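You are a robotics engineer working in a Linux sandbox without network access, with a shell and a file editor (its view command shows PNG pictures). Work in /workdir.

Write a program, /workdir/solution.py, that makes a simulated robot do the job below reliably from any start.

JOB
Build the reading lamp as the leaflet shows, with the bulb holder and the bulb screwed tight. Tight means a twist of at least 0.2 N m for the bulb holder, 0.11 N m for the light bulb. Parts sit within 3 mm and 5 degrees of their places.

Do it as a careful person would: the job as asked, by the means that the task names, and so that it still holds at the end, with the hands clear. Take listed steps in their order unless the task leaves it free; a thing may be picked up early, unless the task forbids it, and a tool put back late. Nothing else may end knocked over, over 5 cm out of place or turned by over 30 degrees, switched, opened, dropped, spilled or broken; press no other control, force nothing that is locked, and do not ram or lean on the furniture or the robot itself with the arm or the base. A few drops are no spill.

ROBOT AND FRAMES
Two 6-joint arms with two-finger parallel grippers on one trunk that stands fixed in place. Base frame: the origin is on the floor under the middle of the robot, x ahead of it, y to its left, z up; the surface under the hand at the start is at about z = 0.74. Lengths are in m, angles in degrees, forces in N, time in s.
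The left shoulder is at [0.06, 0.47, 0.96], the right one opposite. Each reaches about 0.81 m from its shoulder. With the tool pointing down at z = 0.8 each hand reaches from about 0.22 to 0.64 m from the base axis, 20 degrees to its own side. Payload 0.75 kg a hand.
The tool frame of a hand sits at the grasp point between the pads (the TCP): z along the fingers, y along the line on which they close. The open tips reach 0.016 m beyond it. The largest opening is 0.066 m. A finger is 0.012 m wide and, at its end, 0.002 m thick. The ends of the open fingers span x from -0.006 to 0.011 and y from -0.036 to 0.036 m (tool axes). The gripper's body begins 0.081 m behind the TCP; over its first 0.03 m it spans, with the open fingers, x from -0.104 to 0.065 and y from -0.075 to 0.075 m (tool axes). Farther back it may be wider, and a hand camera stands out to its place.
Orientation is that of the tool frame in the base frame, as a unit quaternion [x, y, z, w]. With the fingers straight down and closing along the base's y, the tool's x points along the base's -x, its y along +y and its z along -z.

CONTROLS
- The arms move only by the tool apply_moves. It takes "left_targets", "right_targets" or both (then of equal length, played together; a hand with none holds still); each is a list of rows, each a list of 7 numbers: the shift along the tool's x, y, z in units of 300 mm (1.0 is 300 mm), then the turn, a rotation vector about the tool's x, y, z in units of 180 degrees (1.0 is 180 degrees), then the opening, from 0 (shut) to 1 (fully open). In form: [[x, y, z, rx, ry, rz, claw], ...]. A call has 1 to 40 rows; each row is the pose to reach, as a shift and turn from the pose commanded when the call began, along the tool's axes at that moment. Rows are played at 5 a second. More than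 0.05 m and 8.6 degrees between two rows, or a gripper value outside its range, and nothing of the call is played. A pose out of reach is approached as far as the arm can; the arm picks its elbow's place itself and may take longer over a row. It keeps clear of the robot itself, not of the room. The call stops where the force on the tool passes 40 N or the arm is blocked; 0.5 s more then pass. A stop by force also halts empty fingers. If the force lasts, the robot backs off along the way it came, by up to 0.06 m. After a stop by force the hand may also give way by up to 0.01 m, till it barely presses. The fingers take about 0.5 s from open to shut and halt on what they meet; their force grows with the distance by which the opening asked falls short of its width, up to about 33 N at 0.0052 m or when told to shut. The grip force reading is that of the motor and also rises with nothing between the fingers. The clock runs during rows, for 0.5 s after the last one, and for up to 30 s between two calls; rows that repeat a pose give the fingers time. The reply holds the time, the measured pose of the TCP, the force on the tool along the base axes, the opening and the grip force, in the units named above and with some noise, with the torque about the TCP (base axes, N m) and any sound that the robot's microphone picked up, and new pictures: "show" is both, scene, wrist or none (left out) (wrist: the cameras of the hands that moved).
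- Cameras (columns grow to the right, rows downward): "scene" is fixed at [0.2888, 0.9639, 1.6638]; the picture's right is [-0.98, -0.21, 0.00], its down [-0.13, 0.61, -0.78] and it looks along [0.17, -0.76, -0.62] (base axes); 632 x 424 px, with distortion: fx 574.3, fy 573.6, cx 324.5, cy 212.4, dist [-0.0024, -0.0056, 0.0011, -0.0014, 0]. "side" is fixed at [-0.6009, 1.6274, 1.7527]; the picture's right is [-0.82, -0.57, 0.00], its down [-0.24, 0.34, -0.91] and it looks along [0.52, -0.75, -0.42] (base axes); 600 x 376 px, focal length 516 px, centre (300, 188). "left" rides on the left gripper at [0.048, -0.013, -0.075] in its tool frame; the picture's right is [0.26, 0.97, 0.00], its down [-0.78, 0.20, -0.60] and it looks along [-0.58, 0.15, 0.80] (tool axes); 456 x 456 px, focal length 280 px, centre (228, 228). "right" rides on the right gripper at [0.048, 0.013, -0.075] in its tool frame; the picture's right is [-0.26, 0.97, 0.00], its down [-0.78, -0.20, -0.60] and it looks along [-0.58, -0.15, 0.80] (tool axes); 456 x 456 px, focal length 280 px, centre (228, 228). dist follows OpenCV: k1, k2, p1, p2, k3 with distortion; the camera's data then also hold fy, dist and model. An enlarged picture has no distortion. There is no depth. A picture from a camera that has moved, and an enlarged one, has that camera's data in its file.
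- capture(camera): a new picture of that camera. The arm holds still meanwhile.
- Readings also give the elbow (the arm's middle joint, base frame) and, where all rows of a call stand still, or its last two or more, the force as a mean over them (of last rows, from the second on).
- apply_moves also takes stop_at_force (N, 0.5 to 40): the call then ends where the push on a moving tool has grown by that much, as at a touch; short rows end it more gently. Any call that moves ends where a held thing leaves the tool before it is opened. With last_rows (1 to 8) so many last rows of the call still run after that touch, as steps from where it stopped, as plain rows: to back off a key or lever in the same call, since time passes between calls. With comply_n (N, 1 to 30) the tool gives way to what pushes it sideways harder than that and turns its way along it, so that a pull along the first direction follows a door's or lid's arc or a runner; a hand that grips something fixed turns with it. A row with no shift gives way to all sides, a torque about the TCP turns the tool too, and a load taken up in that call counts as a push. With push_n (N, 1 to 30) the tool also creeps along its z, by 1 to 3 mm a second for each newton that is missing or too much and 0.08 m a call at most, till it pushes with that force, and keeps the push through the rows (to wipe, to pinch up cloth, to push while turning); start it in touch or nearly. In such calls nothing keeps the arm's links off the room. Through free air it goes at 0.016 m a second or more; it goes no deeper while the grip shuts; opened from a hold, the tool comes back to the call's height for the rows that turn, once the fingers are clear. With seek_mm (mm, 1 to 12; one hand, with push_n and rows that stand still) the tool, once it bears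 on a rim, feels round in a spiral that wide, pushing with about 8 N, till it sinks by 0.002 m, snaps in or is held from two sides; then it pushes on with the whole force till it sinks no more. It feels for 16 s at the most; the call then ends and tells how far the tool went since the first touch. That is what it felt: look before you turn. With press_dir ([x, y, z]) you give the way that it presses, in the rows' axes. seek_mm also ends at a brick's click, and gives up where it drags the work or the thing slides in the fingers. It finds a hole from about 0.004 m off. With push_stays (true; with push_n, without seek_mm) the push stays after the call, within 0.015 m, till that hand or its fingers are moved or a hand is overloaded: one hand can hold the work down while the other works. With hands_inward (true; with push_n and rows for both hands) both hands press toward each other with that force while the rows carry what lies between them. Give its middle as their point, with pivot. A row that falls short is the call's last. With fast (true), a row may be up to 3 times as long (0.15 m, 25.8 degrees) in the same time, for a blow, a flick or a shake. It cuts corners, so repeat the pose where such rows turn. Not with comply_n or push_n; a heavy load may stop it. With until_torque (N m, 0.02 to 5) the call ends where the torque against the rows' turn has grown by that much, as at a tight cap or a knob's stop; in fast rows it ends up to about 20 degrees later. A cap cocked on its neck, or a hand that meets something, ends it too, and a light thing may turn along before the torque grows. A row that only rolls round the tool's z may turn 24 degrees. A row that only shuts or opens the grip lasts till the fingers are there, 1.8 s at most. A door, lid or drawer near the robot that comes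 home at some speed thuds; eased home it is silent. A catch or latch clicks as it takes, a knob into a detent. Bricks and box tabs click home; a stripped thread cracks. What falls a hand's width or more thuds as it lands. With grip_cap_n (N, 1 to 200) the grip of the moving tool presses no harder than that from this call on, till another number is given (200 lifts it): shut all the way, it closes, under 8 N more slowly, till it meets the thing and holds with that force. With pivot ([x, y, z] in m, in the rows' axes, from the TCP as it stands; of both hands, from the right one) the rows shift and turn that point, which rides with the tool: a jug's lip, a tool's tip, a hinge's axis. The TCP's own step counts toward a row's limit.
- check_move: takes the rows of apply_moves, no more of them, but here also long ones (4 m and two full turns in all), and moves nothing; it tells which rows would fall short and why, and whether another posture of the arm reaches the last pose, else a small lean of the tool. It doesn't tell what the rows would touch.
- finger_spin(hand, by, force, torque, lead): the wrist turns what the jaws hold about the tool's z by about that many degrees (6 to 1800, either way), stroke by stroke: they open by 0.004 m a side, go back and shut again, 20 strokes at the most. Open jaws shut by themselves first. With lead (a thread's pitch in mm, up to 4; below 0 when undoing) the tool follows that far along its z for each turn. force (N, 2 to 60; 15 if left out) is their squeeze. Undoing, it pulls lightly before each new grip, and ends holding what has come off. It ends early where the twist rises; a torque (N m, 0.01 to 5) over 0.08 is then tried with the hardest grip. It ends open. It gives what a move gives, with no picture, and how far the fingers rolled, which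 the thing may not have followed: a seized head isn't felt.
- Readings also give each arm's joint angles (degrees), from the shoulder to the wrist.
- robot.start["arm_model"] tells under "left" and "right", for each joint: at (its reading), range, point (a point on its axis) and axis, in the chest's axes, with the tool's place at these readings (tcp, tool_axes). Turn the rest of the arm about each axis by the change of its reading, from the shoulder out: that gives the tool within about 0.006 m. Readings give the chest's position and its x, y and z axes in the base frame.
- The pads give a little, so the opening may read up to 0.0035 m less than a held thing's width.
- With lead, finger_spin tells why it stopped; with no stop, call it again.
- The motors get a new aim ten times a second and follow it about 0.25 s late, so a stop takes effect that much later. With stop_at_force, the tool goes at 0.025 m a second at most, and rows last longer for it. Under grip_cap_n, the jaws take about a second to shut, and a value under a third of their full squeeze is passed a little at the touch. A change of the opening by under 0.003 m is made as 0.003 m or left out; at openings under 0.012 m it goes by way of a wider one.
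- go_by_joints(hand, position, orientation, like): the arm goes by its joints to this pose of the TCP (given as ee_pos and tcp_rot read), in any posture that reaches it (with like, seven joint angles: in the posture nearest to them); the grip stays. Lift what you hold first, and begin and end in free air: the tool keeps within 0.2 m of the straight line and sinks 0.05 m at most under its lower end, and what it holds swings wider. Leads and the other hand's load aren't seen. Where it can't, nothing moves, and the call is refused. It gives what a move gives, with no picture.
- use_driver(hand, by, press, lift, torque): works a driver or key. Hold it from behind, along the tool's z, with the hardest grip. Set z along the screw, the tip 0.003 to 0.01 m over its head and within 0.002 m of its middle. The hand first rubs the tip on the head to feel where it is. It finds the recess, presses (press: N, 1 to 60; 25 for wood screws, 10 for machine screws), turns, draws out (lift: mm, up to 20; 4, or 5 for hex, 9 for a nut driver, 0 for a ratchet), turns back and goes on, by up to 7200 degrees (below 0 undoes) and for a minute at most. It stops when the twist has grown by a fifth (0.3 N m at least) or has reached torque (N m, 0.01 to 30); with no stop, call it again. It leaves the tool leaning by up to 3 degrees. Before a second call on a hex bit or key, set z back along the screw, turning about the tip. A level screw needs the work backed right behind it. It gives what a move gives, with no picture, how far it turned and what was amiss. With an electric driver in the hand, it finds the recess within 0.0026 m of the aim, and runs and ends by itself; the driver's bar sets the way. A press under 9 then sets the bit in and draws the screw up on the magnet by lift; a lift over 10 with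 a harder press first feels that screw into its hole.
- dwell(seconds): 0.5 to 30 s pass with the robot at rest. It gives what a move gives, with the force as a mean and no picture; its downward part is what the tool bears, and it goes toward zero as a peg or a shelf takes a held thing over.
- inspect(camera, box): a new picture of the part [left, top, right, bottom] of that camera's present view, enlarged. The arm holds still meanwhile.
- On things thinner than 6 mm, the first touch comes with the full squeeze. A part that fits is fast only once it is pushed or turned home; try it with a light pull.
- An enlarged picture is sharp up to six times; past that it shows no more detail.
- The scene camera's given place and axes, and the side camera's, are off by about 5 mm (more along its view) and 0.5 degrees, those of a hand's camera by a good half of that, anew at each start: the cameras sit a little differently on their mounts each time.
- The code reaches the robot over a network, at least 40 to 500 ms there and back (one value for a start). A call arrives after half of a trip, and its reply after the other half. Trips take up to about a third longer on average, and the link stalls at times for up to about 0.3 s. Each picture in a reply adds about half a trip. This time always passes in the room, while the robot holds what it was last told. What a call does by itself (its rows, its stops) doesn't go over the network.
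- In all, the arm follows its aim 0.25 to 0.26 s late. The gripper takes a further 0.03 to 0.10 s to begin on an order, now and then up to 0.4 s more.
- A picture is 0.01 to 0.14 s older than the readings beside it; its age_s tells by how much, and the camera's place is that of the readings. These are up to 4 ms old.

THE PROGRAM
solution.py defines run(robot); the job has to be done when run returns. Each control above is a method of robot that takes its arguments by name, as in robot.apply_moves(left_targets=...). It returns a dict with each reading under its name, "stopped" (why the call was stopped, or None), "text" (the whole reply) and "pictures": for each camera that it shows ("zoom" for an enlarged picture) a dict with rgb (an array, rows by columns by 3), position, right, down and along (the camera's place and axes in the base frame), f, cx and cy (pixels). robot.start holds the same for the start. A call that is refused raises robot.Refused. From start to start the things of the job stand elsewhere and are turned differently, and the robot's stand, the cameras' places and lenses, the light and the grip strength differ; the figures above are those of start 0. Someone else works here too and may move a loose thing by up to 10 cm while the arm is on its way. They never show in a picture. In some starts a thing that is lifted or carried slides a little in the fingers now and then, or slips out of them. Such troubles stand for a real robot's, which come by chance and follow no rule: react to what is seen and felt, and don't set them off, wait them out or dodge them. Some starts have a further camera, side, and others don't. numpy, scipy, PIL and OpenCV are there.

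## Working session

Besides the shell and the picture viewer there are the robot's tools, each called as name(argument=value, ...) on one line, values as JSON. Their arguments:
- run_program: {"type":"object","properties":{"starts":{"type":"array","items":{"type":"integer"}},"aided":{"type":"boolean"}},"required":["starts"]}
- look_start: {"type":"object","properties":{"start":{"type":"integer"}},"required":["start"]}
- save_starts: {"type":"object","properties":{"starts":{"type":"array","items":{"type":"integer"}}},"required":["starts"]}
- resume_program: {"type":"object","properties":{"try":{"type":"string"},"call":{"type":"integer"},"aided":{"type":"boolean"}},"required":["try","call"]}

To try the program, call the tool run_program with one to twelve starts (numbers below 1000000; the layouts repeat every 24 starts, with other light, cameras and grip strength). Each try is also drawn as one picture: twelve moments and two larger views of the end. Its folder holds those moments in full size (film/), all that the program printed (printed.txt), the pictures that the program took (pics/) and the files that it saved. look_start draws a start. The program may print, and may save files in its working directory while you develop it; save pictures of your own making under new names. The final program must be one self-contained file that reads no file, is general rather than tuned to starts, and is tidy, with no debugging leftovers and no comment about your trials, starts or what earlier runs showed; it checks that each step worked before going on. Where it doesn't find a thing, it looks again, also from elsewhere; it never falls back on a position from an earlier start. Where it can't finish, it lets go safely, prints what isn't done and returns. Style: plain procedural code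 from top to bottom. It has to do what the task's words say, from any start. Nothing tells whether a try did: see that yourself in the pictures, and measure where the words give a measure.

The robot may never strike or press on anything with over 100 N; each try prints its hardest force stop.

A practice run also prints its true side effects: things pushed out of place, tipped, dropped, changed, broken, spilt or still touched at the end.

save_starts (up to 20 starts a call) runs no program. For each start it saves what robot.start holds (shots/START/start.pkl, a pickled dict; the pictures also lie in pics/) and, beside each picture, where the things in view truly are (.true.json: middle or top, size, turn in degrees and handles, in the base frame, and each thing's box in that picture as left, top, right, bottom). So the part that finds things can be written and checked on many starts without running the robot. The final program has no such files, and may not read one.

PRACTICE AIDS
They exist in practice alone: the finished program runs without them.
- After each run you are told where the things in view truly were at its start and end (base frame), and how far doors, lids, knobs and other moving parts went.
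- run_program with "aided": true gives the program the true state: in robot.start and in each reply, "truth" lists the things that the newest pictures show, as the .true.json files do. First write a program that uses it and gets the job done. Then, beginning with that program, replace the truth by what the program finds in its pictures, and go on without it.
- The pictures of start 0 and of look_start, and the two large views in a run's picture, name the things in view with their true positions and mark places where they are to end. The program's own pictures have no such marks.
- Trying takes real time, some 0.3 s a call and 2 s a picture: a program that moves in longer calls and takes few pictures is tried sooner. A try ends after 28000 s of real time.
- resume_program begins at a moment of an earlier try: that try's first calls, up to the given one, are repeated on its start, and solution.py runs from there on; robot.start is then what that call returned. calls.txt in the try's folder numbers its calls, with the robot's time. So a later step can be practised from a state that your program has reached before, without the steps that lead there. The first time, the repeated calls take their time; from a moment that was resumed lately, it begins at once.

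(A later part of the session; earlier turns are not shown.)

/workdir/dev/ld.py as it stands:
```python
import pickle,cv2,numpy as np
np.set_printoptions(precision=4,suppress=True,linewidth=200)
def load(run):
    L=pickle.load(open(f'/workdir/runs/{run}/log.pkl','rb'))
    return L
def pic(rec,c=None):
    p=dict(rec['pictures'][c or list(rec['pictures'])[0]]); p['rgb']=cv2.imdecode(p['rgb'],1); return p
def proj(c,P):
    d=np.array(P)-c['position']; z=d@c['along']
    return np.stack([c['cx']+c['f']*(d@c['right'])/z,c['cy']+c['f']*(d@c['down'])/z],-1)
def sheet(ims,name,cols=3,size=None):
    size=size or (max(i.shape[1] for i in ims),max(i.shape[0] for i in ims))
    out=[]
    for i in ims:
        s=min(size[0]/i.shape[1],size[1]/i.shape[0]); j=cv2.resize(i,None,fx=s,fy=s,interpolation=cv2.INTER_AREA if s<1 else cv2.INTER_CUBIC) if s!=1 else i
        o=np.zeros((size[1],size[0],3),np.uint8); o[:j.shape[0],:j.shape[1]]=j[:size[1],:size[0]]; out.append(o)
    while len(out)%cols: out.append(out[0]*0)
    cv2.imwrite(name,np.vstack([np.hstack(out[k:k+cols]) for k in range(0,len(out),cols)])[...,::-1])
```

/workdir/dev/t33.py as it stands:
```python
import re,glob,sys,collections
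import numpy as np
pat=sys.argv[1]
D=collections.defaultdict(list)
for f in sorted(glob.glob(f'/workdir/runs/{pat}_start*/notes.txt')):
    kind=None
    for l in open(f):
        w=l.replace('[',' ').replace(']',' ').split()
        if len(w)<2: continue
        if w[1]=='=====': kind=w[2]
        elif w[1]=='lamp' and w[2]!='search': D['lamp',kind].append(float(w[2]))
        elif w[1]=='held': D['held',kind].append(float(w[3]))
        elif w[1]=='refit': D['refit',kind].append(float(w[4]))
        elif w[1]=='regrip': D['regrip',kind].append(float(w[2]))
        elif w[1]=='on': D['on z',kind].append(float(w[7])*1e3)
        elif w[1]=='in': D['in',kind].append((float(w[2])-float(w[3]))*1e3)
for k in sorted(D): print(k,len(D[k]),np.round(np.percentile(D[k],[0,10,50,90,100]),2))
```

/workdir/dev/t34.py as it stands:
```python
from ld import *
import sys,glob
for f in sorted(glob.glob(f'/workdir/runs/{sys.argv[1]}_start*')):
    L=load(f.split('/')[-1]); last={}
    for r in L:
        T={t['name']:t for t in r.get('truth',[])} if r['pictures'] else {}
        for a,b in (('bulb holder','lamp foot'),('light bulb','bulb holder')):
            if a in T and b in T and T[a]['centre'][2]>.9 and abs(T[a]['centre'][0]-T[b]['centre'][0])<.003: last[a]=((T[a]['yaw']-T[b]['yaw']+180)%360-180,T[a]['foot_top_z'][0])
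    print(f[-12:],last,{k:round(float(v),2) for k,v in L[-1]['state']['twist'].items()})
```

run_program(starts=[14,15,16,17,18,19,20,21,22,23,3,8], aided=true)

```text
start 14: the program ran to its end; ended at 1119 s after 709 calls; force stops 0; side effects: none; picture: runs/032_start14/film.png
truly, at the start (base frame, m): lamp foot middle [0.553, -0.03, 0.823], turned -108.0 degrees; brass collar middle [0.569, 0.175, 0.752], turned 5.0 degrees; cherry ball middle [0.661, 0.273, 0.764], turned 5.0 degrees; brass ring middle [0.469, 0.166, 0.751], turned 5.0 degrees; marble drum middle [0.669, 0.183, 0.758], turned 5.0 degrees; brass ring middle [0.561, 0.264, 0.751], turned 5.0 degrees; cherry cone middle [0.462, 0.256, 0.76], turned 5.0 degrees; brass dish middle [0.455, -0.3, 0.753], turned 0.0 degrees; opal sleeve middle [0.535, -0.3, 0.794], turned 0.0 degrees; lamp shade middle [0.648, -0.35, 0.775], turned 0.0 degrees; bulb holder middle [0.53, -0.4, 0.763], turned 0.0 degrees; light bulb middle [0.465, -0.4, 0.779], turned 0.0 degrees; grey shade tray middle [0.57, -0.35, 0.752], turned -90.0 degrees; grey bead tray middle [0.565, 0.219, 0.747], turned -85.0 degrees
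truly, at the end (base frame, m): lamp foot middle [0.285, -0.085, 0.823], turned -99.0 degrees; brass collar middle [0.285, -0.084, 0.776], turned -35.0 degrees; cherry ball middle [0.285, -0.084, 0.8], turned -53.0 degrees; brass ring middle [0.285, -0.084, 0.823], turned -29.0 degrees; marble drum middle [0.285, -0.084, 0.84], turned -44.0 degrees; brass ring middle [0.285, -0.085, 0.858], turned -45.0 degrees; cherry cone middle [0.285, -0.085, 0.877], turned -40.0 degrees; brass dish middle [0.285, -0.085, 0.898], turned 29.0 degrees; opal sleeve middle [0.285, -0.085, 0.943], turned 45.0 degrees; lamp shade middle [0.285, -0.086, 0.991], turned 47.0 degrees; bulb holder middle [0.285, -0.085, 0.912], turned 39.0 degrees; light bulb middle [0.285, -0.085, 0.945], turned 43.0 degrees; divider middle [0.385, 0.543, 0.784], turned -90.0 degrees; spindle middle [0.495, 0.54, 0.796], turned 0.0 degrees; spindle middle [0.495, 0.59, 0.796], turned 0.0 degrees; grey shade tray middle [0.57, -0.35, 0.752], turned -90.0 degrees
Looking again, as the drum is not in the fingers.
The lamp is built.

start 15: the program ran to its end; ended at 1173 s after 738 calls; force stops 0; side effects: none; picture: runs/032_start15/film.png
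truly, at the start (base frame, m): lamp foot middle [0.544, -0.113, 0.823], turned -90.0 degrees; brass collar middle [0.557, 0.171, 0.752], turned 1.0 degrees; cherry ball middle [0.654, 0.264, 0.764], turned 1.0 degrees; brass ring middle [0.457, 0.169, 0.751], turned 1.0 degrees; marble drum middle [0.656, 0.174, 0.758], turned 1.0 degrees; brass ring middle [0.554, 0.261, 0.751], turned 1.0 degrees; cherry cone middle [0.454, 0.259, 0.76], turned 1.0 degrees; brass dish middle [0.476, -0.304, 0.753], turned 0.0 degrees; opal sleeve middle [0.556, -0.304, 0.794], turned 0.0 degrees; lamp shade middle [0.669, -0.354, 0.775], turned 0.0 degrees; bulb holder middle [0.55, -0.404, 0.763], turned 0.0 degrees; light bulb middle [0.485, -0.404, 0.779], turned 0.0 degrees; grey bead tray middle [0.555, 0.216, 0.747], turned -89.0 degrees; grey shade tray middle [0.591, -0.354, 0.752], turned -90.0 degrees
truly, at the end (base frame, m): lamp foot middle [0.294, -0.084, 0.823], turned -58.0 degrees; brass collar middle [0.293, -0.084, 0.776], turned -38.0 degrees; cherry ball middle [0.294, -0.084, 0.8], turned -55.0 degrees; brass ring middle [0.294, -0.084, 0.823], turned -33.0 degrees; marble drum middle [0.294, -0.085, 0.84], turned -57.0 degrees; brass ring middle [0.294, -0.084, 0.858], turned -48.0 degrees; cherry cone middle [0.293, -0.084, 0.877], turned -44.0 degrees; brass dish middle [0.294, -0.084, 0.898], turned 51.0 degrees; opal sleeve middle [0.294, -0.084, 0.943], turned 40.0 degrees; lamp shade middle [0.294, -0.084, 0.991], turned 48.0 degrees; bulb holder middle [0.294, -0.084, 0.912], turned 46.0 degrees; light bulb middle [0.294, -0.084, 0.945], turned 50.0 degrees; grey shade tray middle [0.591, -0.354, 0.752], turned -90.0 degrees; grey bead tray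 middle [0.555, 0.216, 0.747], turned -89.0 degrees
Looking again, as the left arm fell short.
The lamp is built.

start 16: the program ran to its end; ended at 1247 s after 671 calls; force stops 0; side effects: none; picture: runs/032_start16/film.png
truly, at the start (base frame, m): lamp foot middle [0.555, -0.066, 0.823], turned -68.0 degrees; brass collar middle [0.558, 0.197, 0.752], turned 7.0 degrees; cherry ball middle [0.647, 0.298, 0.764], turned 7.0 degrees; brass ring middle [0.459, 0.185, 0.751], turned 7.0 degrees; marble drum middle [0.657, 0.209, 0.758], turned 7.0 degrees; brass ring middle [0.548, 0.286, 0.751], turned 7.0 degrees; cherry cone middle [0.448, 0.275, 0.76], turned 7.0 degrees; brass dish middle [0.449, -0.296, 0.753], turned 5.0 degrees; opal sleeve middle [0.529, -0.289, 0.794], turned 5.0 degrees; lamp shade middle [0.646, -0.33, 0.775], turned 5.0 degrees; bulb holder middle [0.532, -0.389, 0.763], turned 5.0 degrees; light bulb middle [0.467, -0.395, 0.779], turned 5.0 degrees; grey bead tray middle [0.553, 0.242, 0.747], turned -83.0 degrees
truly, at the end (base frame, m): lamp foot middle [0.293, -0.088, 0.823], turned -42.0 degrees; brass collar middle [0.292, -0.088, 0.776], turned -37.0 degrees; cherry ball middle [0.293, -0.088, 0.8], turned -45.0 degrees; brass ring middle [0.293, -0.088, 0.823], turned -23.0 degrees; marble drum middle [0.293, -0.088, 0.84], turned -39.0 degrees; brass ring middle [0.293, -0.088, 0.858], turned -42.0 degrees; cherry cone middle [0.293, -0.088, 0.877], turned -38.0 degrees; brass dish middle [0.293, -0.088, 0.898], turned 30.0 degrees; opal sleeve middle [0.293, -0.088, 0.943], turned 46.0 degrees; lamp shade middle [0.293, -0.089, 0.991], turned 50.0 degrees; bulb holder middle [0.293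, -0.088, 0.912], turned 50.0 degrees; light bulb middle [0.293, -0.088, 0.945], turned 51.0 degrees; divider middle [0.385, 0.543, 0.784], turned -90.0 degrees; brass finial middle [0.275, 0.53, 0.754], turned 0.0 degrees; divider middle [0.385, 0.591, 0.784], turned -90.0 degrees; brass finial middle [0.275, 0.58, 0.754], turned 0.0 degrees
Again, as the foot is no longer where it was seen.
The lamp is built.

start 17: the program ran to its end; ended at 1108 s after 685 calls; force stops 0; side effects: none; picture: runs/032_start17/film.png
truly, at the start (base frame, m): lamp foot middle [0.549, -0.069, 0.823], turned -56.0 degrees; brass collar middle [0.57, 0.198, 0.752], turned 0.0 degrees; cherry ball middle [0.67, 0.287, 0.764], turned 0.0 degrees; brass ring middle [0.47, 0.198, 0.751], turned 0.0 degrees; marble drum middle [0.67, 0.197, 0.758], turned 0.0 degrees; brass ring middle [0.57, 0.288, 0.751], turned 0.0 degrees; cherry cone middle [0.47, 0.288, 0.76], turned 0.0 degrees; brass dish middle [0.451, -0.315, 0.753], turned 3.0 degrees; opal sleeve middle [0.531, -0.31, 0.794], turned 3.0 degrees; lamp shade middle [0.647, -0.353, 0.775], turned 3.0 degrees; bulb holder middle [0.532, -0.41, 0.763], turned 3.0 degrees; light bulb middle [0.467, -0.414, 0.779], turned 3.0 degrees; grey bead tray middle [0.57, 0.243, 0.747], turned -90.0 degrees; grey shade tray middle [0.569, -0.358, 0.752], turned -87.0 degrees
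truly, at the end (base frame, m): lamp foot middle [0.294, -0.089, 0.823], turned -33.0 degrees; brass collar middle [0.294, -0.089, 0.776], turned -41.0 degrees; cherry ball middle [0.294, -0.089, 0.8], turned -53.0 degrees; brass ring middle [0.294, -0.089, 0.823], turned -26.0 degrees; marble drum middle [0.294, -0.088, 0.84], turned -46.0 degrees; brass ring middle [0.294, -0.089, 0.858], turned -53.0 degrees; cherry cone middle [0.294, -0.089, 0.877], turned -49.0 degrees; brass dish middle [0.294, -0.089, 0.898], turned 35.0 degrees; opal sleeve middle [0.294, -0.088, 0.943], turned 43.0 degrees; lamp shade middle [0.293, -0.088, 0.991], turned 51.0 degrees; bulb holder middle [0.294, -0.089, 0.912], turned 45.0 degrees; light bulb middle [0.294, -0.089, 0.945], turned 58.0 degrees; spindle middle [0.495, 0.54, 0.796], turned 0.0 degrees; grey shade tray middle [0.569, -0.358, 0.752], turned -87.0 degrees; grey bead tray middle [0.57, 0.243, 0.747], turned -90.0 degrees
The lamp is built.

start 18: the program ran to its end; ended at 1310 s after 685 calls; force stops 0; side effects: none; picture: runs/032_start18/film.png
truly, at the start (base frame, m): lamp foot middle [0.548, -0.047, 0.823], turned -119.0 degrees; brass collar middle [0.572, 0.21, 0.752], turned -5.0 degrees; cherry ball middle [0.679, 0.291, 0.764], turned -5.0 degrees; brass ring middle [0.472, 0.218, 0.751], turned -5.0 degrees; marble drum middle [0.671, 0.201, 0.758], turned -5.0 degrees; brass ring middle [0.579, 0.299, 0.751], turned -5.0 degrees; cherry cone middle [0.479, 0.307, 0.76], turned -5.0 degrees; brass dish middle [0.462, -0.297, 0.753], turned -4.0 degrees; opal sleeve middle [0.542, -0.302, 0.794], turned -4.0 degrees; lamp shade middle [0.652, -0.359, 0.775], turned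 -4.0 degrees; bulb holder middle [0.531, -0.401, 0.763], turned -4.0 degrees; light bulb middle [0.466, -0.397, 0.779], turned -4.0 degrees; divider middle [0.385, 0.687, 0.784], turned -90.0 degrees; divider middle [0.385, 0.639, 0.784], turned -90.0 degrees; divider middle [0.385, 0.591, 0.784], turned -90.0 degrees; brass finial middle [0.275, 0.63, 0.754], turned 0.0 degrees
truly, at the end (base frame, m): lamp foot middle [0.288, -0.086, 0.823], turned -104.0 degrees; brass collar middle [0.287, -0.085, 0.776], turned -49.0 degrees; cherry ball middle [0.287, -0.086, 0.8], turned -59.0 degrees; brass ring middle [0.287, -0.086, 0.823], turned -46.0 degrees; marble drum middle [0.287, -0.086, 0.84], turned -55.0 degrees; brass ring middle [0.287, -0.086, 0.858], turned -61.0 degrees; cherry cone middle [0.287, -0.086, 0.877], turned -59.0 degrees; brass dish middle [0.287, -0.086, 0.898], turned 21.0 degrees; opal sleeve middle [0.287, -0.086, 0.943], turned 37.0 degrees; lamp shade middle [0.287, -0.087, 0.991], turned 47.0 degrees; bulb holder middle [0.288, -0.086, 0.912], turned 30.0 degrees; light bulb middle [0.288, -0.086, 0.945], turned 20.0 degrees; divider middle [0.385, 0.543, 0.784], turned -90.0 degrees; divider middle [0.385, 0.591, 0.784], turned -90.0 degrees; spindle middle [0.495, 0.54, 0.796], turned 0.0 degrees; divider middle [0.385, 0.639, 0.784], turned -90.0 degrees
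The lamp is built.

start 19: the program ran to its end; ended at 310 s after 177 calls; force stops 0; side effects: none; picture: runs/032_start19/film.png
truly, at the start (base frame, m): lamp foot middle [0.552, -0.027, 0.823], turned -89.0 degrees; brass collar middle [0.544, 0.189, 0.752], turned -1.0 degrees; cherry ball middle [0.645, 0.278, 0.764], turned -1.0 degrees; brass ring middle [0.444, 0.19, 0.751], turned -1.0 degrees; marble drum middle [0.644, 0.188, 0.758], turned -1.0 degrees; brass ring middle [0.545, 0.279, 0.751], turned -1.0 degrees; cherry cone middle [0.445, 0.28, 0.76], turned -1.0 degrees; brass dish middle [0.455, -0.3, 0.753], turned 0.0 degrees; opal sleeve middle [0.535, -0.3, 0.794], turned 0.0 degrees; lamp shade middle [0.648, -0.35, 0.775], turned 0.0 degrees; bulb holder middle [0.53, -0.4, 0.763], turned 0.0 degrees; light bulb middle [0.465, -0.4, 0.779], turned 0.0 degrees; grey bead tray middle [0.545, 0.234, 0.747], turned -91.0 degrees; grey shade tray middle [0.57, -0.35, 0.752], turned -90.0 degrees; divider middle [0.385, 0.543, 0.784], turned -90.0 degrees; spindle middle [0.495, 0.54, 0.796], turned 0.0 degrees
truly, at the end (base frame, m): lamp foot middle [0.298, -0.095, 0.823], turned -72.0 degrees; brass collar middle [0.298, -0.095, 0.776], turned -38.0 degrees; cherry ball middle [0.645, 0.278, 0.764], turned -1.0 degrees; brass ring middle [0.444, 0.19, 0.751], turned -1.0 degrees; marble drum middle [0.644, 0.188, 0.759], turned -1.0 degrees; brass ring middle [0.545, 0.279, 0.751], turned -1.0 degrees; cherry cone middle [0.445, 0.28, 0.76], turned -1.0 degrees; brass dish middle [0.455, -0.3, 0.753], turned 0.0 degrees; opal sleeve middle [0.535, -0.3, 0.794], turned 0.0 degrees; lamp shade middle [0.648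, -0.35, 0.775], turned 0.0 degrees; bulb holder middle [0.53, -0.4, 0.763], turned 0.0 degrees; light bulb middle [0.465, -0.4, 0.779], turned 0.0 degrees; divider middle [0.385, 0.543, 0.784], turned -90.0 degrees; brass finial middle [0.275, 0.53, 0.754], turned 0.0 degrees; divider middle [0.385, 0.591, 0.784], turned -90.0 degrees; brass finial middle [0.275, 0.58, 0.754], turned 0.0 degrees
Looking again, as the ball is no longer where it was seen.
Looking again, as the ball is no longer where it was seen.
Looking again, as the ball is no longer where it was seen.
Looking again, as the ball is no longer where it was seen.
Looking again, as the ball is no longer where it was seen.
Looking again, as the ball is no longer where it was seen.
Looking again, as the ball is no longer where it was seen.
Looking again, as the ball is no longer where it was seen.
Looking again, as the ball cannot be reached.
Looking again, as the ball cannot be reached.
Stopped, as the ball could not be put in its place. Not done: ball, ring, drum, ring, cone, dish, holder, bulb

start 20: the program ran to its end; ended at 1135 s after 697 calls; force stops 0; side effects: none; picture: runs/032_start20/film.png
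truly, at the start (base frame, m): lamp foot middle [0.563, -0.024, 0.823], turned -73.0 degrees; brass collar middle [0.548, 0.192, 0.752], turned -3.0 degrees; cherry ball middle [0.652, 0.277, 0.764], turned -3.0 degrees; brass ring middle [0.448, 0.197, 0.751], turned -3.0 degrees; marble drum middle [0.648, 0.188, 0.758], turned -3.0 degrees; brass ring middle [0.552, 0.282, 0.751], turned -3.0 degrees; cherry cone middle [0.452, 0.287, 0.76], turned -3.0 degrees; brass dish middle [0.453, -0.332, 0.753], turned 8.0 degrees; opal sleeve middle [0.532, -0.321, 0.794], turned 8.0 degrees; lamp shade middle [0.651, -0.355, 0.775], turned 8.0 degrees; bulb holder middle [0.541, -0.421, 0.763], turned 8.0 degrees; light bulb middle [0.477, -0.429, 0.779], turned 8.0 degrees; grey bead tray middle [0.55, 0.237, 0.747], turned -93.0 degrees; grey shade tray middle [0.574, -0.366, 0.752], turned -82.0 degrees
truly, at the end (base frame, m): lamp foot middle [0.289, -0.084, 0.823], turned -48.0 degrees; brass collar middle [0.29, -0.084, 0.776], turned -43.0 degrees; cherry ball middle [0.289, -0.084, 0.8], turned -54.0 degrees; brass ring middle [0.29, -0.084, 0.823], turned -37.0 degrees; marble drum middle [0.29, -0.084, 0.84], turned -48.0 degrees; brass ring middle [0.289, -0.084, 0.858], turned -55.0 degrees; cherry cone middle [0.29, -0.084, 0.877], turned -56.0 degrees; brass dish middle [0.29, -0.084, 0.898], turned 40.0 degrees; opal sleeve middle [0.289, -0.084, 0.943], turned 48.0 degrees; lamp shade middle [0.288, -0.084, 0.991], turned 51.0 degrees; bulb holder middle [0.289, -0.084, 0.912], turned 43.0 degrees; light bulb middle [0.289, -0.084, 0.945], turned 54.0 degrees; divider middle [0.385, 0.543, 0.784], turned -90.0 degrees; brass finial middle [0.275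, 0.53, 0.754], turned 0.0 degrees; divider middle [0.385, 0.591, 0.784], turned -90.0 degrees; spindle middle [0.495, 0.54, 0.796], turned 0.0 degrees
The lamp is built.

start 21: the program ran to its end; ended at 1166 s after 657 calls; force stops 0; side effects: none; picture: runs/032_start21/film.png
truly, at the start (base frame, m): lamp foot middle [0.558, -0.09, 0.823], turned -77.0 degrees; brass collar middle [0.585, 0.202, 0.752], turned 5.0 degrees; cherry ball middle [0.678, 0.299, 0.764], turned 5.0 degrees; brass ring middle [0.485, 0.194, 0.751], turned 5.0 degrees; marble drum middle [0.685, 0.21, 0.758], turned 5.0 degrees; brass ring middle [0.578, 0.291, 0.751], turned 5.0 degrees; cherry cone middle [0.478, 0.283, 0.76], turned 5.0 degrees; brass dish middle [0.461, -0.308, 0.753], turned -3.0 degrees; opal sleeve middle [0.541, -0.312, 0.794], turned -3.0 degrees; lamp shade middle [0.652, -0.367, 0.775], turned -3.0 degrees; bulb holder middle [0.531, -0.412, 0.763], turned -3.0 degrees; light bulb middle [0.466, -0.409, 0.779], turned -3.0 degrees; divider middle [0.385, 0.687, 0.784], turned -90.0 degrees; divider middle [0.385, 0.639, 0.784], turned -90.0 degrees; divider middle [0.385, 0.591, 0.784], turned -90.0 degrees; brass finial middle [0.275, 0.63, 0.754], turned 0.0 degrees
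truly, at the end (base frame, m): lamp foot middle [0.288, -0.086, 0.823], turned -49.0 degrees; brass collar middle [0.289, -0.086, 0.776], turned -37.0 degrees; cherry ball middle [0.288, -0.086, 0.8], turned -50.0 degrees; brass ring middle [0.288, -0.086, 0.823], turned -32.0 degrees; marble drum middle [0.288, -0.086, 0.84], turned -43.0 degrees; brass ring middle [0.288, -0.087, 0.858], turned -48.0 degrees; cherry cone middle [0.288, -0.086, 0.877], turned -44.0 degrees; brass dish middle [0.288, -0.087, 0.898], turned 27.0 degrees; opal sleeve middle [0.288, -0.087, 0.943], turned 39.0 degrees; lamp shade middle [0.288, -0.088, 0.991], turned 47.0 degrees; bulb holder middle [0.288, -0.086, 0.912], turned 39.0 degrees; light bulb middle [0.288, -0.086, 0.945], turned 53.0 degrees; divider middle [0.385, 0.543, 0.784], turned -90.0 degrees; brass finial middle [0.275, 0.53, 0.754], turned 0.0 degrees; divider middle [0.385, 0.591, 0.784], turned -90.0 degrees; brass finial middle [0.275, 0.58, 0.754], turned 0.0 degrees
The lamp is built.

start 22: the program ran to its end; ended at 1359 s after 689 calls; force stops 0; side effects: none; picture: runs/032_start22/film.png
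truly, at the start (base frame, m): lamp foot middle [0.546, -0.115, 0.823], turned -64.0 degrees; brass collar middle [0.551, 0.176, 0.752], turned -12.0 degrees; cherry ball middle [0.667, 0.244, 0.764], turned -12.0 degrees; brass ring middle [0.453, 0.196, 0.751], turned -12.0 degrees; marble drum middle [0.649, 0.156, 0.758], turned -12.0 degrees; brass ring middle [0.569, 0.264, 0.751], turned -12.0 degrees; cherry cone middle [0.471, 0.284, 0.76], turned -12.0 degrees; brass dish middle [0.456, -0.328, 0.753], turned 1.0 degrees; opal sleeve middle [0.536, -0.326, 0.794], turned 1.0 degrees; lamp shade middle [0.65, -0.373, 0.775], turned 1.0 degrees; bulb holder middle [0.533, -0.426, 0.763], turned 1.0 degrees; light bulb middle [0.468, -0.428, 0.779], turned 1.0 degrees; grey bead tray middle [0.56, 0.22, 0.747], turned -102.0 degrees
truly, at the end (base frame, m): lamp foot middle [0.287, -0.089, 0.823], turned -42.0 degrees; brass collar middle [0.287, -0.089, 0.776], turned -57.0 degrees; cherry ball middle [0.287, -0.09, 0.8], turned -63.0 degrees; brass ring middle [0.287, -0.089, 0.823], turned -50.0 degrees; marble drum middle [0.287, -0.089, 0.84], turned -57.0 degrees; brass ring middle [0.287, -0.088, 0.858], turned -64.0 degrees; cherry cone middle [0.287, -0.089, 0.877], turned -63.0 degrees; brass dish middle [0.287, -0.089, 0.898], turned 27.0 degrees; opal sleeve middle [0.288, -0.088, 0.943], turned 46.0 degrees; lamp shade middle [0.288, -0.087, 0.991], turned 51.0 degrees; bulb holder middle [0.287, -0.089, 0.912], turned 21.0 degrees; light bulb middle [0.287, -0.089, 0.945], turned 43.0 degrees; divider middle [0.385, 0.543, 0.784], turned -90.0 degrees; brass finial middle [0.275, 0.53, 0.754], turned 0.0 degrees; divider middle [0.385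, 0.591, 0.784], turned -90.0 degrees; brass finial middle [0.275, 0.58, 0.754], turned 0.0 degrees
Looking again, as the collar is no longer where it was seen.
The lamp is built.

start 23: the program ran to its end; ended at 1330 s after 713 calls; force stops 0; side effects: none; picture: runs/032_start23/film.png
truly, at the start (base frame, m): lamp foot middle [0.546, -0.112, 0.823], turned -91.0 degrees; brass collar middle [0.557, 0.201, 0.752], turned -12.0 degrees; cherry ball middle [0.674, 0.268, 0.764], turned -12.0 degrees; brass ring middle [0.46, 0.221, 0.751], turned -12.0 degrees; marble drum middle [0.655, 0.18, 0.758], turned -12.0 degrees; brass ring middle [0.576, 0.289, 0.751], turned -12.0 degrees; cherry cone middle [0.478, 0.31, 0.76], turned -12.0 degrees; brass dish middle [0.453, -0.316, 0.753], turned 4.0 degrees; opal sleeve middle [0.533, -0.31, 0.794], turned 4.0 degrees; lamp shade middle [0.649, -0.352, 0.775], turned 4.0 degrees; bulb holder middle [0.534, -0.41, 0.763], turned 4.0 degrees; light bulb middle [0.47, -0.415, 0.779], turned 4.0 degrees; grey bead tray middle [0.567, 0.245, 0.747], turned -102.0 degrees; grey shade tray middle [0.571, -0.358, 0.752], turned -86.0 degrees; divider middle [0.385, 0.543, 0.784], turned -90.0 degrees; spindle middle [0.495, 0.54, 0.796], turned 0.0 degrees
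truly, at the end (base frame, m): lamp foot middle [0.303, -0.09, 0.823], turned -72.0 degrees; brass collar middle [0.303, -0.089, 0.776], turned -52.0 degrees; cherry ball middle [0.303, -0.089, 0.8], turned -61.0 degrees; brass ring middle [0.303, -0.089, 0.823], turned -49.0 degrees; marble drum middle [0.303, -0.089, 0.84], turned -55.0 degrees; brass ring middle [0.303, -0.089, 0.858], turned -62.0 degrees; cherry cone middle [0.303, -0.089, 0.877], turned -58.0 degrees; brass dish middle [0.303, -0.089, 0.898], turned 34.0 degrees; opal sleeve middle [0.303, -0.089, 0.943], turned 43.0 degrees; lamp shade middle [0.302, -0.088, 0.991], turned 50.0 degrees; bulb holder middle [0.303, -0.09, 0.912], turned 35.0 degrees; light bulb middle [0.303, -0.09, 0.945], turned 49.0 degrees; divider middle [0.385, 0.543, 0.784], turned -90.0 degrees; divider middle [0.385, 0.591, 0.784], turned -90.0 degrees; spindle middle [0.495, 0.54, 0.796], turned 0.0 degrees; spindle middle [0.495, 0.59, 0.796], turned 0.0 degrees
Looking again, as the holder is not in the fingers.
The lamp is built.

start 3: the program ran to its end; ended at 1114 s after 675 calls; force stops 0; side effects: none; picture: runs/032_start3/film.png
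truly, at the start (base frame, m): lamp foot middle [0.57, -0.053, 0.823], turned -69.0 degrees; brass collar middle [0.586, 0.193, 0.752], turned 11.0 degrees; cherry ball middle [0.667, 0.3, 0.764], turned 11.0 degrees; brass ring middle [0.488, 0.174, 0.751], turned 11.0 degrees; marble drum middle [0.684, 0.212, 0.758], turned 11.0 degrees; brass ring middle [0.569, 0.281, 0.751], turned 11.0 degrees; cherry cone middle [0.471, 0.262, 0.76], turned 11.0 degrees; brass dish middle [0.464, -0.316, 0.753], turned -4.0 degrees; opal sleeve middle [0.543, -0.321, 0.794], turned -4.0 degrees; lamp shade middle [0.653, -0.378, 0.775], turned -4.0 degrees; bulb holder middle [0.532, -0.42, 0.763], turned -4.0 degrees; light bulb middle [0.467, -0.416, 0.779], turned -4.0 degrees; divider middle [0.385, 0.687, 0.784], turned -90.0 degrees; divider middle [0.385, 0.639, 0.784], turned -90.0 degrees; divider middle [0.385, 0.591, 0.784], turned -90.0 degrees; brass finial middle [0.275, 0.63, 0.754], turned 0.0 degrees
truly, at the end (base frame, m): lamp foot middle [0.296, -0.09, 0.823], turned -44.0 degrees; brass collar middle [0.296, -0.089, 0.776], turned -30.0 degrees; cherry ball middle [0.295, -0.09, 0.8], turned -43.0 degrees; brass ring middle [0.295, -0.09, 0.823], turned -24.0 degrees; marble drum middle [0.295, -0.09, 0.84], turned -36.0 degrees; brass ring middle [0.295, -0.09, 0.858], turned -39.0 degrees; cherry cone middle [0.295, -0.089, 0.877], turned -33.0 degrees; brass dish middle [0.295, -0.089, 0.898], turned 28.0 degrees; opal sleeve middle [0.295, -0.089, 0.943], turned 38.0 degrees; lamp shade middle [0.295, -0.089, 0.991], turned 46.0 degrees; bulb holder middle [0.296, -0.09, 0.912], turned 28.0 degrees; light bulb middle [0.296, -0.09, 0.945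], turned 45.0 degrees; divider middle [0.385, 0.543, 0.784], turned -90.0 degrees; brass finial middle [0.275, 0.53, 0.754], turned 0.0 degrees; divider middle [0.385, 0.591, 0.784], turned -90.0 degrees; brass finial middle [0.275, 0.58, 0.754], turned 0.0 degrees
The lamp is built.

start 8: the program ran to its end; ended at 1586 s after 820 calls; force stops 0; side effects: none; picture: runs/032_start8/film.png
truly, at the start (base frame, m): lamp foot middle [0.551, -0.093, 0.823], turned -83.0 degrees; brass collar middle [0.559, 0.18, 0.752], turned 5.0 degrees; cherry ball middle [0.65, 0.278, 0.764], turned 5.0 degrees; brass ring middle [0.46, 0.17, 0.751], turned 5.0 degrees; marble drum middle [0.659, 0.189, 0.758], turned 5.0 degrees; brass ring middle [0.551, 0.269, 0.751], turned 5.0 degrees; cherry cone middle [0.451, 0.26, 0.76], turned 5.0 degrees; brass dish middle [0.451, -0.337, 0.753], turned 4.0 degrees; opal sleeve middle [0.531, -0.331, 0.794], turned 4.0 degrees; lamp shade middle [0.647, -0.374, 0.775], turned 4.0 degrees; bulb holder middle [0.532, -0.431, 0.763], turned 4.0 degrees; light bulb middle [0.467, -0.436, 0.779], turned 4.0 degrees; grey bead tray middle [0.555, 0.224, 0.747], turned -85.0 degrees; grey shade tray middle [0.569, -0.379, 0.752], turned -86.0 degrees
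truly, at the end (base frame, m): lamp foot middle [0.31, -0.093, 0.823], turned -57.0 degrees; brass collar middle [0.31, -0.094, 0.776], turned -34.0 degrees; cherry ball middle [0.31, -0.093, 0.8], turned -45.0 degrees; brass ring middle [0.31, -0.094, 0.823], turned -26.0 degrees; marble drum middle [0.31, -0.093, 0.84], turned -39.0 degrees; brass ring middle [0.309, -0.093, 0.858], turned -43.0 degrees; cherry cone middle [0.31, -0.093, 0.877], turned -38.0 degrees; brass dish middle [0.31, -0.093, 0.898], turned 33.0 degrees; opal sleeve middle [0.31, -0.094, 0.943], turned 46.0 degrees; lamp shade middle [0.311, -0.094, 0.991], turned 51.0 degrees; bulb holder middle [0.31, -0.093, 0.912], turned 40.0 degrees; light bulb middle [0.31, -0.093, 0.945], turned 61.0 degrees; divider middle [0.385, 0.543, 0.784], turned -90.0 degrees; divider middle [0.385, 0.591, 0.784], turned -90.0 degrees; spindle middle [0.495, 0.54, 0.796], turned 0.0 degrees; spindle middle [0.495, 0.59, 0.796], turned 0.0 degrees
Looking again, as the lamp is no longer where it was seen.
Looking again, as the lamp is no longer where it was seen.
Looking again, as the lamp is no longer where it was seen.
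Looking again, as the lamp is no longer where it was seen.
Looking again, as the lamp is no longer where it was seen.
Looking again, as the lamp is no longer where it was seen.
The lamp is built.
```

```bash
cd /workdir; grep -v TRUE runs/032_start19/notes.txt | cut -c1-170 | sed -n '1,4p;17,50p'; grep TRUE runs/032_start19/notes.txt | head -2;  python3 dev/t33.py 032; cd dev; python3 t34.py 032
```

```text
  #18 left [0.2034 0.8865] [ 0.03  0.68 -0.34 -5.25  0.38  2.76] [ 0.0015  0.0008 -0.0014 -0.0016  0.0044 -0.0016 -0.0012 -0.0001 -0.0011] 6
  #35 right [0.2365 0.4629] [-0.01  0.09 -0.41  3.78 -0.67 -0.11] [ 0.0027  0.0007 -0.0023 -0.0003 -0.0006  0.0027 -0.0013  0.0002 -0.0005] 5
  #38 lamp found [ 0.5474 -0.0129  0.7379]
  #40 lamp found [ 0.5475 -0.0129  0.7378]
  #81 held collar 0.7639 [-0.0005 -0.0001 -0.0001] tilt [ 0.7028 -0.4731] 0.051
  #81 lamp 0.8613 [ 0.2996 -0.0927  0.9041] [ 0.455  -0.1015]
  #83 in 0.0159 0.013
  #84 down 0.025 0.0003
  #88 on lamp collar 0.912 [0.0003 0.0002 0.0004] [-0.0144  0.0658]
  #88 ===== ball
  #92 refit ball 0.527 0.294 [0.4432 0.2849 0.7379] [-0.0015  0.0006 -0.0081]
  #92 PRINT Looking again, as the ball is no longer where it was seen.
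  #92 MISHAP ball empty 0.0658 [0.403  0.3035 0.877 ] t 191.3
  #100 refit ball 0.5449 0.2415 [0.4421 0.286  0.7393] [-0.0026  0.0017 -0.0067]
  #100 PRINT Looking again, as the ball is no longer where it was seen.
  #100 MISHAP ball empty 0.0658 [0.4046 0.3026 0.8876] t 201.5
  #108 refit ball 0.5072 0.2534 [0.4424 0.2858 0.7391] [-0.0023  0.0015 -0.0069]
  #108 PRINT Looking again, as the ball is no longer where it was seen.
  #108 MISHAP ball empty 0.0658 [0.4043 0.3025 0.8871] t 211.5
  #116 refit ball 0.4994 0.311 [0.443  0.2848 0.7383] [-0.0016  0.0005 -0.0077]
  #118 refit ball 0.5136 0.2282 [0.4425 0.2839 0.7391] [-0.0006 -0.0008  0.0007]
  #118 PRINT Looking again, as the ball is no longer where it was seen.
  #118 MISHAP ball empty 0.0658 [0.4228 0.2945 0.7966] t 225.5
  #126 refit ball 0.6156 0.3478 [0.4437 0.2845 0.7372] [ 0.0006 -0.0003 -0.0011]
  #128 refit ball 0.543 0.2043 [0.4423 0.2831 0.7394] [-0.0013 -0.0013  0.0022]
  #128 PRINT Looking again, as the ball is no longer where it was seen.
  #128 MISHAP ball empty 0.0658 [0.4228 0.293  0.7957] t 240.9
  #136 refit ball 0.6135 0.3395 [0.444  0.2844 0.737 ] [ 0.0004 -0.0001 -0.0002]
  #138 refit ball 0.5208 0.2278 [0.4433 0.2834 0.7382] [-0.0007 -0.001   0.0012]
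  #138 PRINT Looking again, as the ball is no longer where it was seen.
  #138 MISHAP ball empty 0.0658 [0.423  0.2946 0.7948] t 256.3
  #146 refit ball 0.6006 0.304 [0.4465 0.2838 0.7317] [ 0.0025 -0.0006 -0.0053]
  #148 refit ball 0.556 0.2974 [0.4448 0.2844 0.7361] [-0.0017  0.0006  0.0044]
  #148 PRINT Looking again, as the ball is no longer where it was seen.
  #148 MISHAP ball empty 0.0658 [0.4322 0.2915 0.794 ] t 271.9
  #156 refit ball 0.5747 0.3318 [0.4469 0.2836 0.7306] [ 0.0004 -0.0002 -0.0011]
  #158 refit ball 0.5336 0.2996 [0.4449 0.2843 0.7356] [-0.002   0.0007  0.005 ]
  #158 PRINT Looking again, as the ball is no longer where it was seen.
  #96 TRUE {'name': 'cherry ball', 'centre': [0.645, 0.278, 0.764], 'yaw': -1.0, 'tilt': 0, 'foot_top_z': [0.746, 0.782]}
  #96 TRUE {'name': 'lamp foot', 'centre': [0.298, -0.095, 0.823], 'yaw': -72.0, 'tilt': 0, 'foot_top_z': [0.74, 0.907]}
/032_start14 {'bulb holder': (138.0, 0.895), 'light bulb': (4.0, 0.915)} {'holder': 0.3, 'bulb': 0.2}
/032_start15 {'bulb holder': (104.0, 0.895), 'light bulb': (4.0, 0.915)} {'holder': 0.27, 'bulb': 0.2}
/032_start16 {'bulb holder': (92.0, 0.895), 'light bulb': (1.0, 0.915)} {'holder': 0.27, 'bulb': 0.19}
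/032_start17 {'bulb holder': (78.0, 0.895), 'light bulb': (13.0, 0.915)} {'holder': 0.28, 'bulb': 0.18}
/032_start18 {'bulb holder': (134.0, 0.895), 'light bulb': (-10.0, 0.915)} {'holder': 0.26, 'bulb': 0.24}
/032_start19 {} {}
/032_start20 {'bulb holder': (91.0, 0.895), 'light bulb': (11.0, 0.915)} {'holder': 0.3, 'bulb': 0.38}
/032_start21 {'bulb holder': (88.0, 0.895), 'light bulb': (14.0, 0.915)} {'holder': 0.26, 'bulb': 0.18}
/032_start22 {'bulb holder': (63.0, 0.895), 'light bulb': (22.0, 0.915)} {'holder': 0.27, 'bulb': 0.45}
/032_start23 {'bulb holder': (107.0, 0.895), 'light bulb': (14.0, 0.915)} {'holder': 0.27, 'bulb': 0.22}
s/032_start3 {'bulb holder': (72.0, 0.895), 'light bulb': (17.0, 0.915)} {'holder': 0.35, 'bulb': 0.2}
s/032_start8 {'bulb holder': (97.0, 0.895), 'light bulb': (21.0, 0.915)} {'holder': 0.32, 'bulb': 0.17}Traceback (most recent call last):
  File "/workdir/dev/t33.py", line 11, in <module>
    elif w[1]=='lamp' and w[2]!='search': D['lamp',kind].append(float(w[2]))
                                                                ~~~~~^^^^^^
ValueError: could not convert string to float: 'found'
```

```bash
cd /workdir; sed -i "s/w\[2\]!='search'/w[2] not in('search','found','not')/" dev/t33.py; python3 dev/t33.py 032 | grep -E "lamp|on z|'in'"; for s in 8 15 14 23 16; do echo "== $s"; grep -B3 -A4 -E "PRINT.*gain" runs/032_start$s/notes.txt | grep -v "^--" | cut -c1-175 | head -$([ $s = 8 ] && echo 28 || echo 10); done
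```

```text
('in', 'ball') 11 [1.6 1.7 2.5 4.  4.1]
('in', 'bulb') 11 [-2.2 -2.1 -1.4  0.7  0.7]
('in', 'collar') 12 [1.7  2.18 3.2  3.79 4.1 ]
('in', 'cone') 11 [-0.2  0.9  1.7  2.6  4.1]
('in', 'dish') 11 [0.5 1.7 2.7 3.2 3.8]
('in', 'drum') 15 [-15.5  -13.14   3.8    4.82   5.5 ]
('in', 'holder') 11 [-0.8 -0.7 -0.6 -0.3 -0.3]
('in', 'ring') 22 [1.8  2.01 2.9  4.   4.6 ]
('in', 'sleeve') 11 [-0.9 -0.7  0.1  1.6  1.7]
('lamp', 'ball') 33 [0.73 0.75 0.8  0.93 0.96]
('lamp', 'bulb') 33 [0.45 0.5  0.6  0.71 0.72]
('lamp', 'collar') 36 [0.59 0.72 0.89 0.95 0.96]
('lamp', 'cone') 33 [0.54 0.59 0.67 0.77 0.82]
('lamp', 'dish') 39 [0.28 0.3  0.54 0.78 0.82]
('lamp', 'drum') 39 [0.64 0.67 0.78 0.82 0.83]
('lamp', 'holder') 33 [0.57 0.6  0.64 0.68 0.72]
('lamp', 'ring') 66 [0.49 0.57 0.69 0.8  0.82]
('lamp', 'shade') 11 [0.61 0.62 0.67 0.74 0.78]
('lamp', 'sleeve') 33 [0.66 0.67 0.7  0.74 0.78]
('on z', 'ball') 11 [-0.6 -0.6 -0.1  0.4  0.5]
('on z', 'bulb') 11 [-1.2 -0.1  1.1  1.7  1.7]
('on z', 'collar') 12 [-0.3  -0.24  0.4   0.79  1.1 ]
('on z', 'cone') 11 [-0.5 -0.3  0.   0.5  0.6]
('on z', 'dish') 11 [-0.7  0.3  0.7  1.1  1.2]
('on z', 'drum') 11 [0.5 0.9 1.1 1.6 1.6]
('on z', 'holder') 11 [0.3 0.4 1.3 2.1 2.5]
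('on z', 'ring') 22 [-1.2  -0.26  0.35  0.8   1.3 ]
('on z', 'shade') 11 [-2.4 -0.8  1.5  2.3  2.7]
('on z', 'sleeve') 13 [-3.1  -2.58 -0.1   5.1   6.4 ]
== 8
  #265 held dish 0.4658 [ 0.0025 -0.0025  0.0004] tilt [-0.0544  0.2947] 0.0574
  #268 held dish 0.5795 [-0.0011 -0.0005  0.0004] tilt [1.364 0.746] 0.0574
  #268 lamp 0.3036 [ 0.3163 -0.097   0.9545]
  #268 PRINT Looking again, as the lamp is no longer where it was seen.
  #268 MISHAP dish held 0.0574 [ 0.2829 -0.1418  0.969 ] t 573.9
  #269 TRUE {'name': 'brass dish', 'centre': [0.278, -0.135, 0.955], 'yaw': 44.0, 'tilt': 2, 'foot_top_z': [0.947, 0.964]}
  #269 TRUE {'name': 'lamp foot', 'centre': [0.311, -0.091, 0.823], 'yaw': -56.0, 'tilt': 0, 'foot_top_z': [0.74, 0.907]}
  #272 lamp found [ 0.3119 -0.0975  0.7366]
  #274 lamp found [ 0.3118 -0.0968  0.7378]
  #277 held dish 0.5881 [ 0.0006  0.     -0.0004] tilt [-0.3144 -1.1313] 0.0574
  #277 lamp 0.2922 [ 0.3133 -0.0982  0.9548]
  #277 PRINT Looking again, as the lamp is no longer where it was seen.
  #277 MISHAP dish held 0.0574 [ 0.2856 -0.1399  0.9864] t 589.6
  #278 TRUE {'name': 'brass dish', 'centre': [0.281, -0.132, 0.971], 'yaw': 44.0, 'tilt': 1, 'foot_top_z': [0.964, 0.979]}
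  #278 TRUE {'name': 'lamp foot', 'centre': [0.311, -0.091, 0.823], 'yaw': -56.0, 'tilt': 0, 'foot_top_z': [0.74, 0.907]}
  #281 lamp found [ 0.3119 -0.0974  0.7367]
  #283 lamp found [ 0.3118 -0.0966  0.7379]
  #286 held dish 0.5863 [-0.0001 -0.0001 -0.0002] tilt [-0.171  -0.7608] 0.0574
  #286 lamp 0.28 [ 0.3133 -0.0979  0.9549]
  #286 PRINT Looking again, as the lamp is no longer where it was seen.
  #286 MISHAP dish held 0.0574 [ 0.2851 -0.1398  0.9873] t 605.3
  #287 TRUE {'name': 'brass dish', 'centre': [0.281, -0.133, 0.972], 'yaw': 44.0, 'tilt': 1, 'foot_top_z': [0.965, 0.98]}
  #287 TRUE {'name': 'lamp foot', 'centre': [0.311, -0.091, 0.823], 'yaw': -56.0, 'tilt': 0, 'foot_top_z': [0.74, 0.907]}
  #301 lamp found [ 0.3119 -0.0974  0.7371]
  #323 held dish 0.4603 [ 0.0023 -0.002   0.0009] tilt [-0.1679  0.0051] 0.0571
  #326 held dish 0.5701 [-0.001  -0.0006  0.0008] tilt [1.2143 0.8621] 0.0571
  #326 lamp 0.2855 [ 0.3133 -0.0984  0.9546]
  #326 PRINT Looking again, as the lamp is no longer where it was seen.
== 15
  #181 held drum 0.7306 [-0.0002  0.001   0.0001] tilt [ 1.3275 -2.2064] 0.0432
  #181 lamp 0.7494 [ 0.2981 -0.0864  0.9072] [0.3478 0.2002]
  #185 in 0.0118 0.013
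  #186 PRINT Looking again, as the left arm fell short.
  #186 MISHAP drum held 0.0426 [ 0.2965 -0.0778  0.88  ] t 351.2
  #188 TRUE {'name': 'marble drum', 'centre': [0.294, -0.082, 0.908], 'yaw': -52.0, 'tilt': 3, 'foot_top_z': [0.894, 0.922]}
  #188 TRUE {'name': 'lamp foot', 'centre': [0.293, -0.085, 0.824], 'yaw': -57.0, 'tilt': 1, 'foot_top_z': [0.74, 0.909]}
  #192 lamp found [ 0.2965 -0.0836  0.7363]
== 14
  #152 ===== drum
  #156 refit drum 0.6221 0.7777 [0.6681 0.1925 0.7458] [ 0.0006 -0.001  -0.0002]
  #158 refit drum 0.516 0.7173 [0.6684 0.1924 0.7455] [ 0.0002 -0.     -0.0004]
  #167 PRINT Looking again, as the drum is not in the fingers.
  #167 MISHAP drum held 0.0 [0.667  0.1931 0.7695] t 318.5
  #171 TRUE {'name': 'marble drum', 'centre': [0.624, 0.215, 0.759], 'yaw': 5.0, 'tilt': 0, 'foot_top_z': [0.746, 0.771]}
  #171 TRUE {'name': 'lamp foot', 'centre': [0.285, -0.086, 0.823], 'yaw': -97.0, 'tilt': 0, 'foot_top_z': [0.74, 0.907]}
  #173 found drum [0.667  0.1931 0.746 ] [0.6206 0.2247 0.746 ]
== 23
  #286 ===== holder
  #290 refit holder 0.2422 0.7789 [ 0.5299 -0.4195  0.7482] [-0.0007 -0.0002  0.0022]
  #292 refit holder 0.4956 0.7625 [ 0.5297 -0.4195  0.7489] [-0.0002 -0.      0.0007]
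  #298 PRINT Looking again, as the holder is not in the fingers.
  #298 MISHAP holder held 0.0 [ 0.5312 -0.4198  0.7826] t 614.1
  #302 TRUE {'name': 'bulb holder', 'centre': [0.481, -0.335, 0.763], 'yaw': 7.0, 'tilt': 0, 'foot_top_z': [0.746, 0.78]}
  #302 TRUE {'name': 'lamp foot', 'centre': [0.304, -0.091, 0.823], 'yaw': -71.0, 'tilt': 0, 'foot_top_z': [0.74, 0.907]}
  #304 found holder [ 0.5312 -0.4198  0.746 ] [ 0.4794 -0.3413  0.746 ]
== 16
  #35 right [0.1899 0.307 ] [ 0.   -0.5   0.6  -0.38  0.38  0.49] [-0.0019 -0.0017  0.0009  0.0052 -0.0063  0.0006 -0.0008 -0.0009 -0.0001] 5
  #38 lamp found [ 0.5545 -0.0679  0.738 ]
  #40 lamp found [ 0.5529 -0.0675  0.7405]
  #43 PRINT Again, as the foot is no longer where it was seen.
  #47 lamp found [ 0.6419 -0.0776  0.7402]
  #49 lamp found [ 0.6399 -0.0771  0.7421]
  #61 lamp found [ 0.2923 -0.0889  0.7367]
  #63 lamp found [ 0.2916 -0.0888  0.7387]
```

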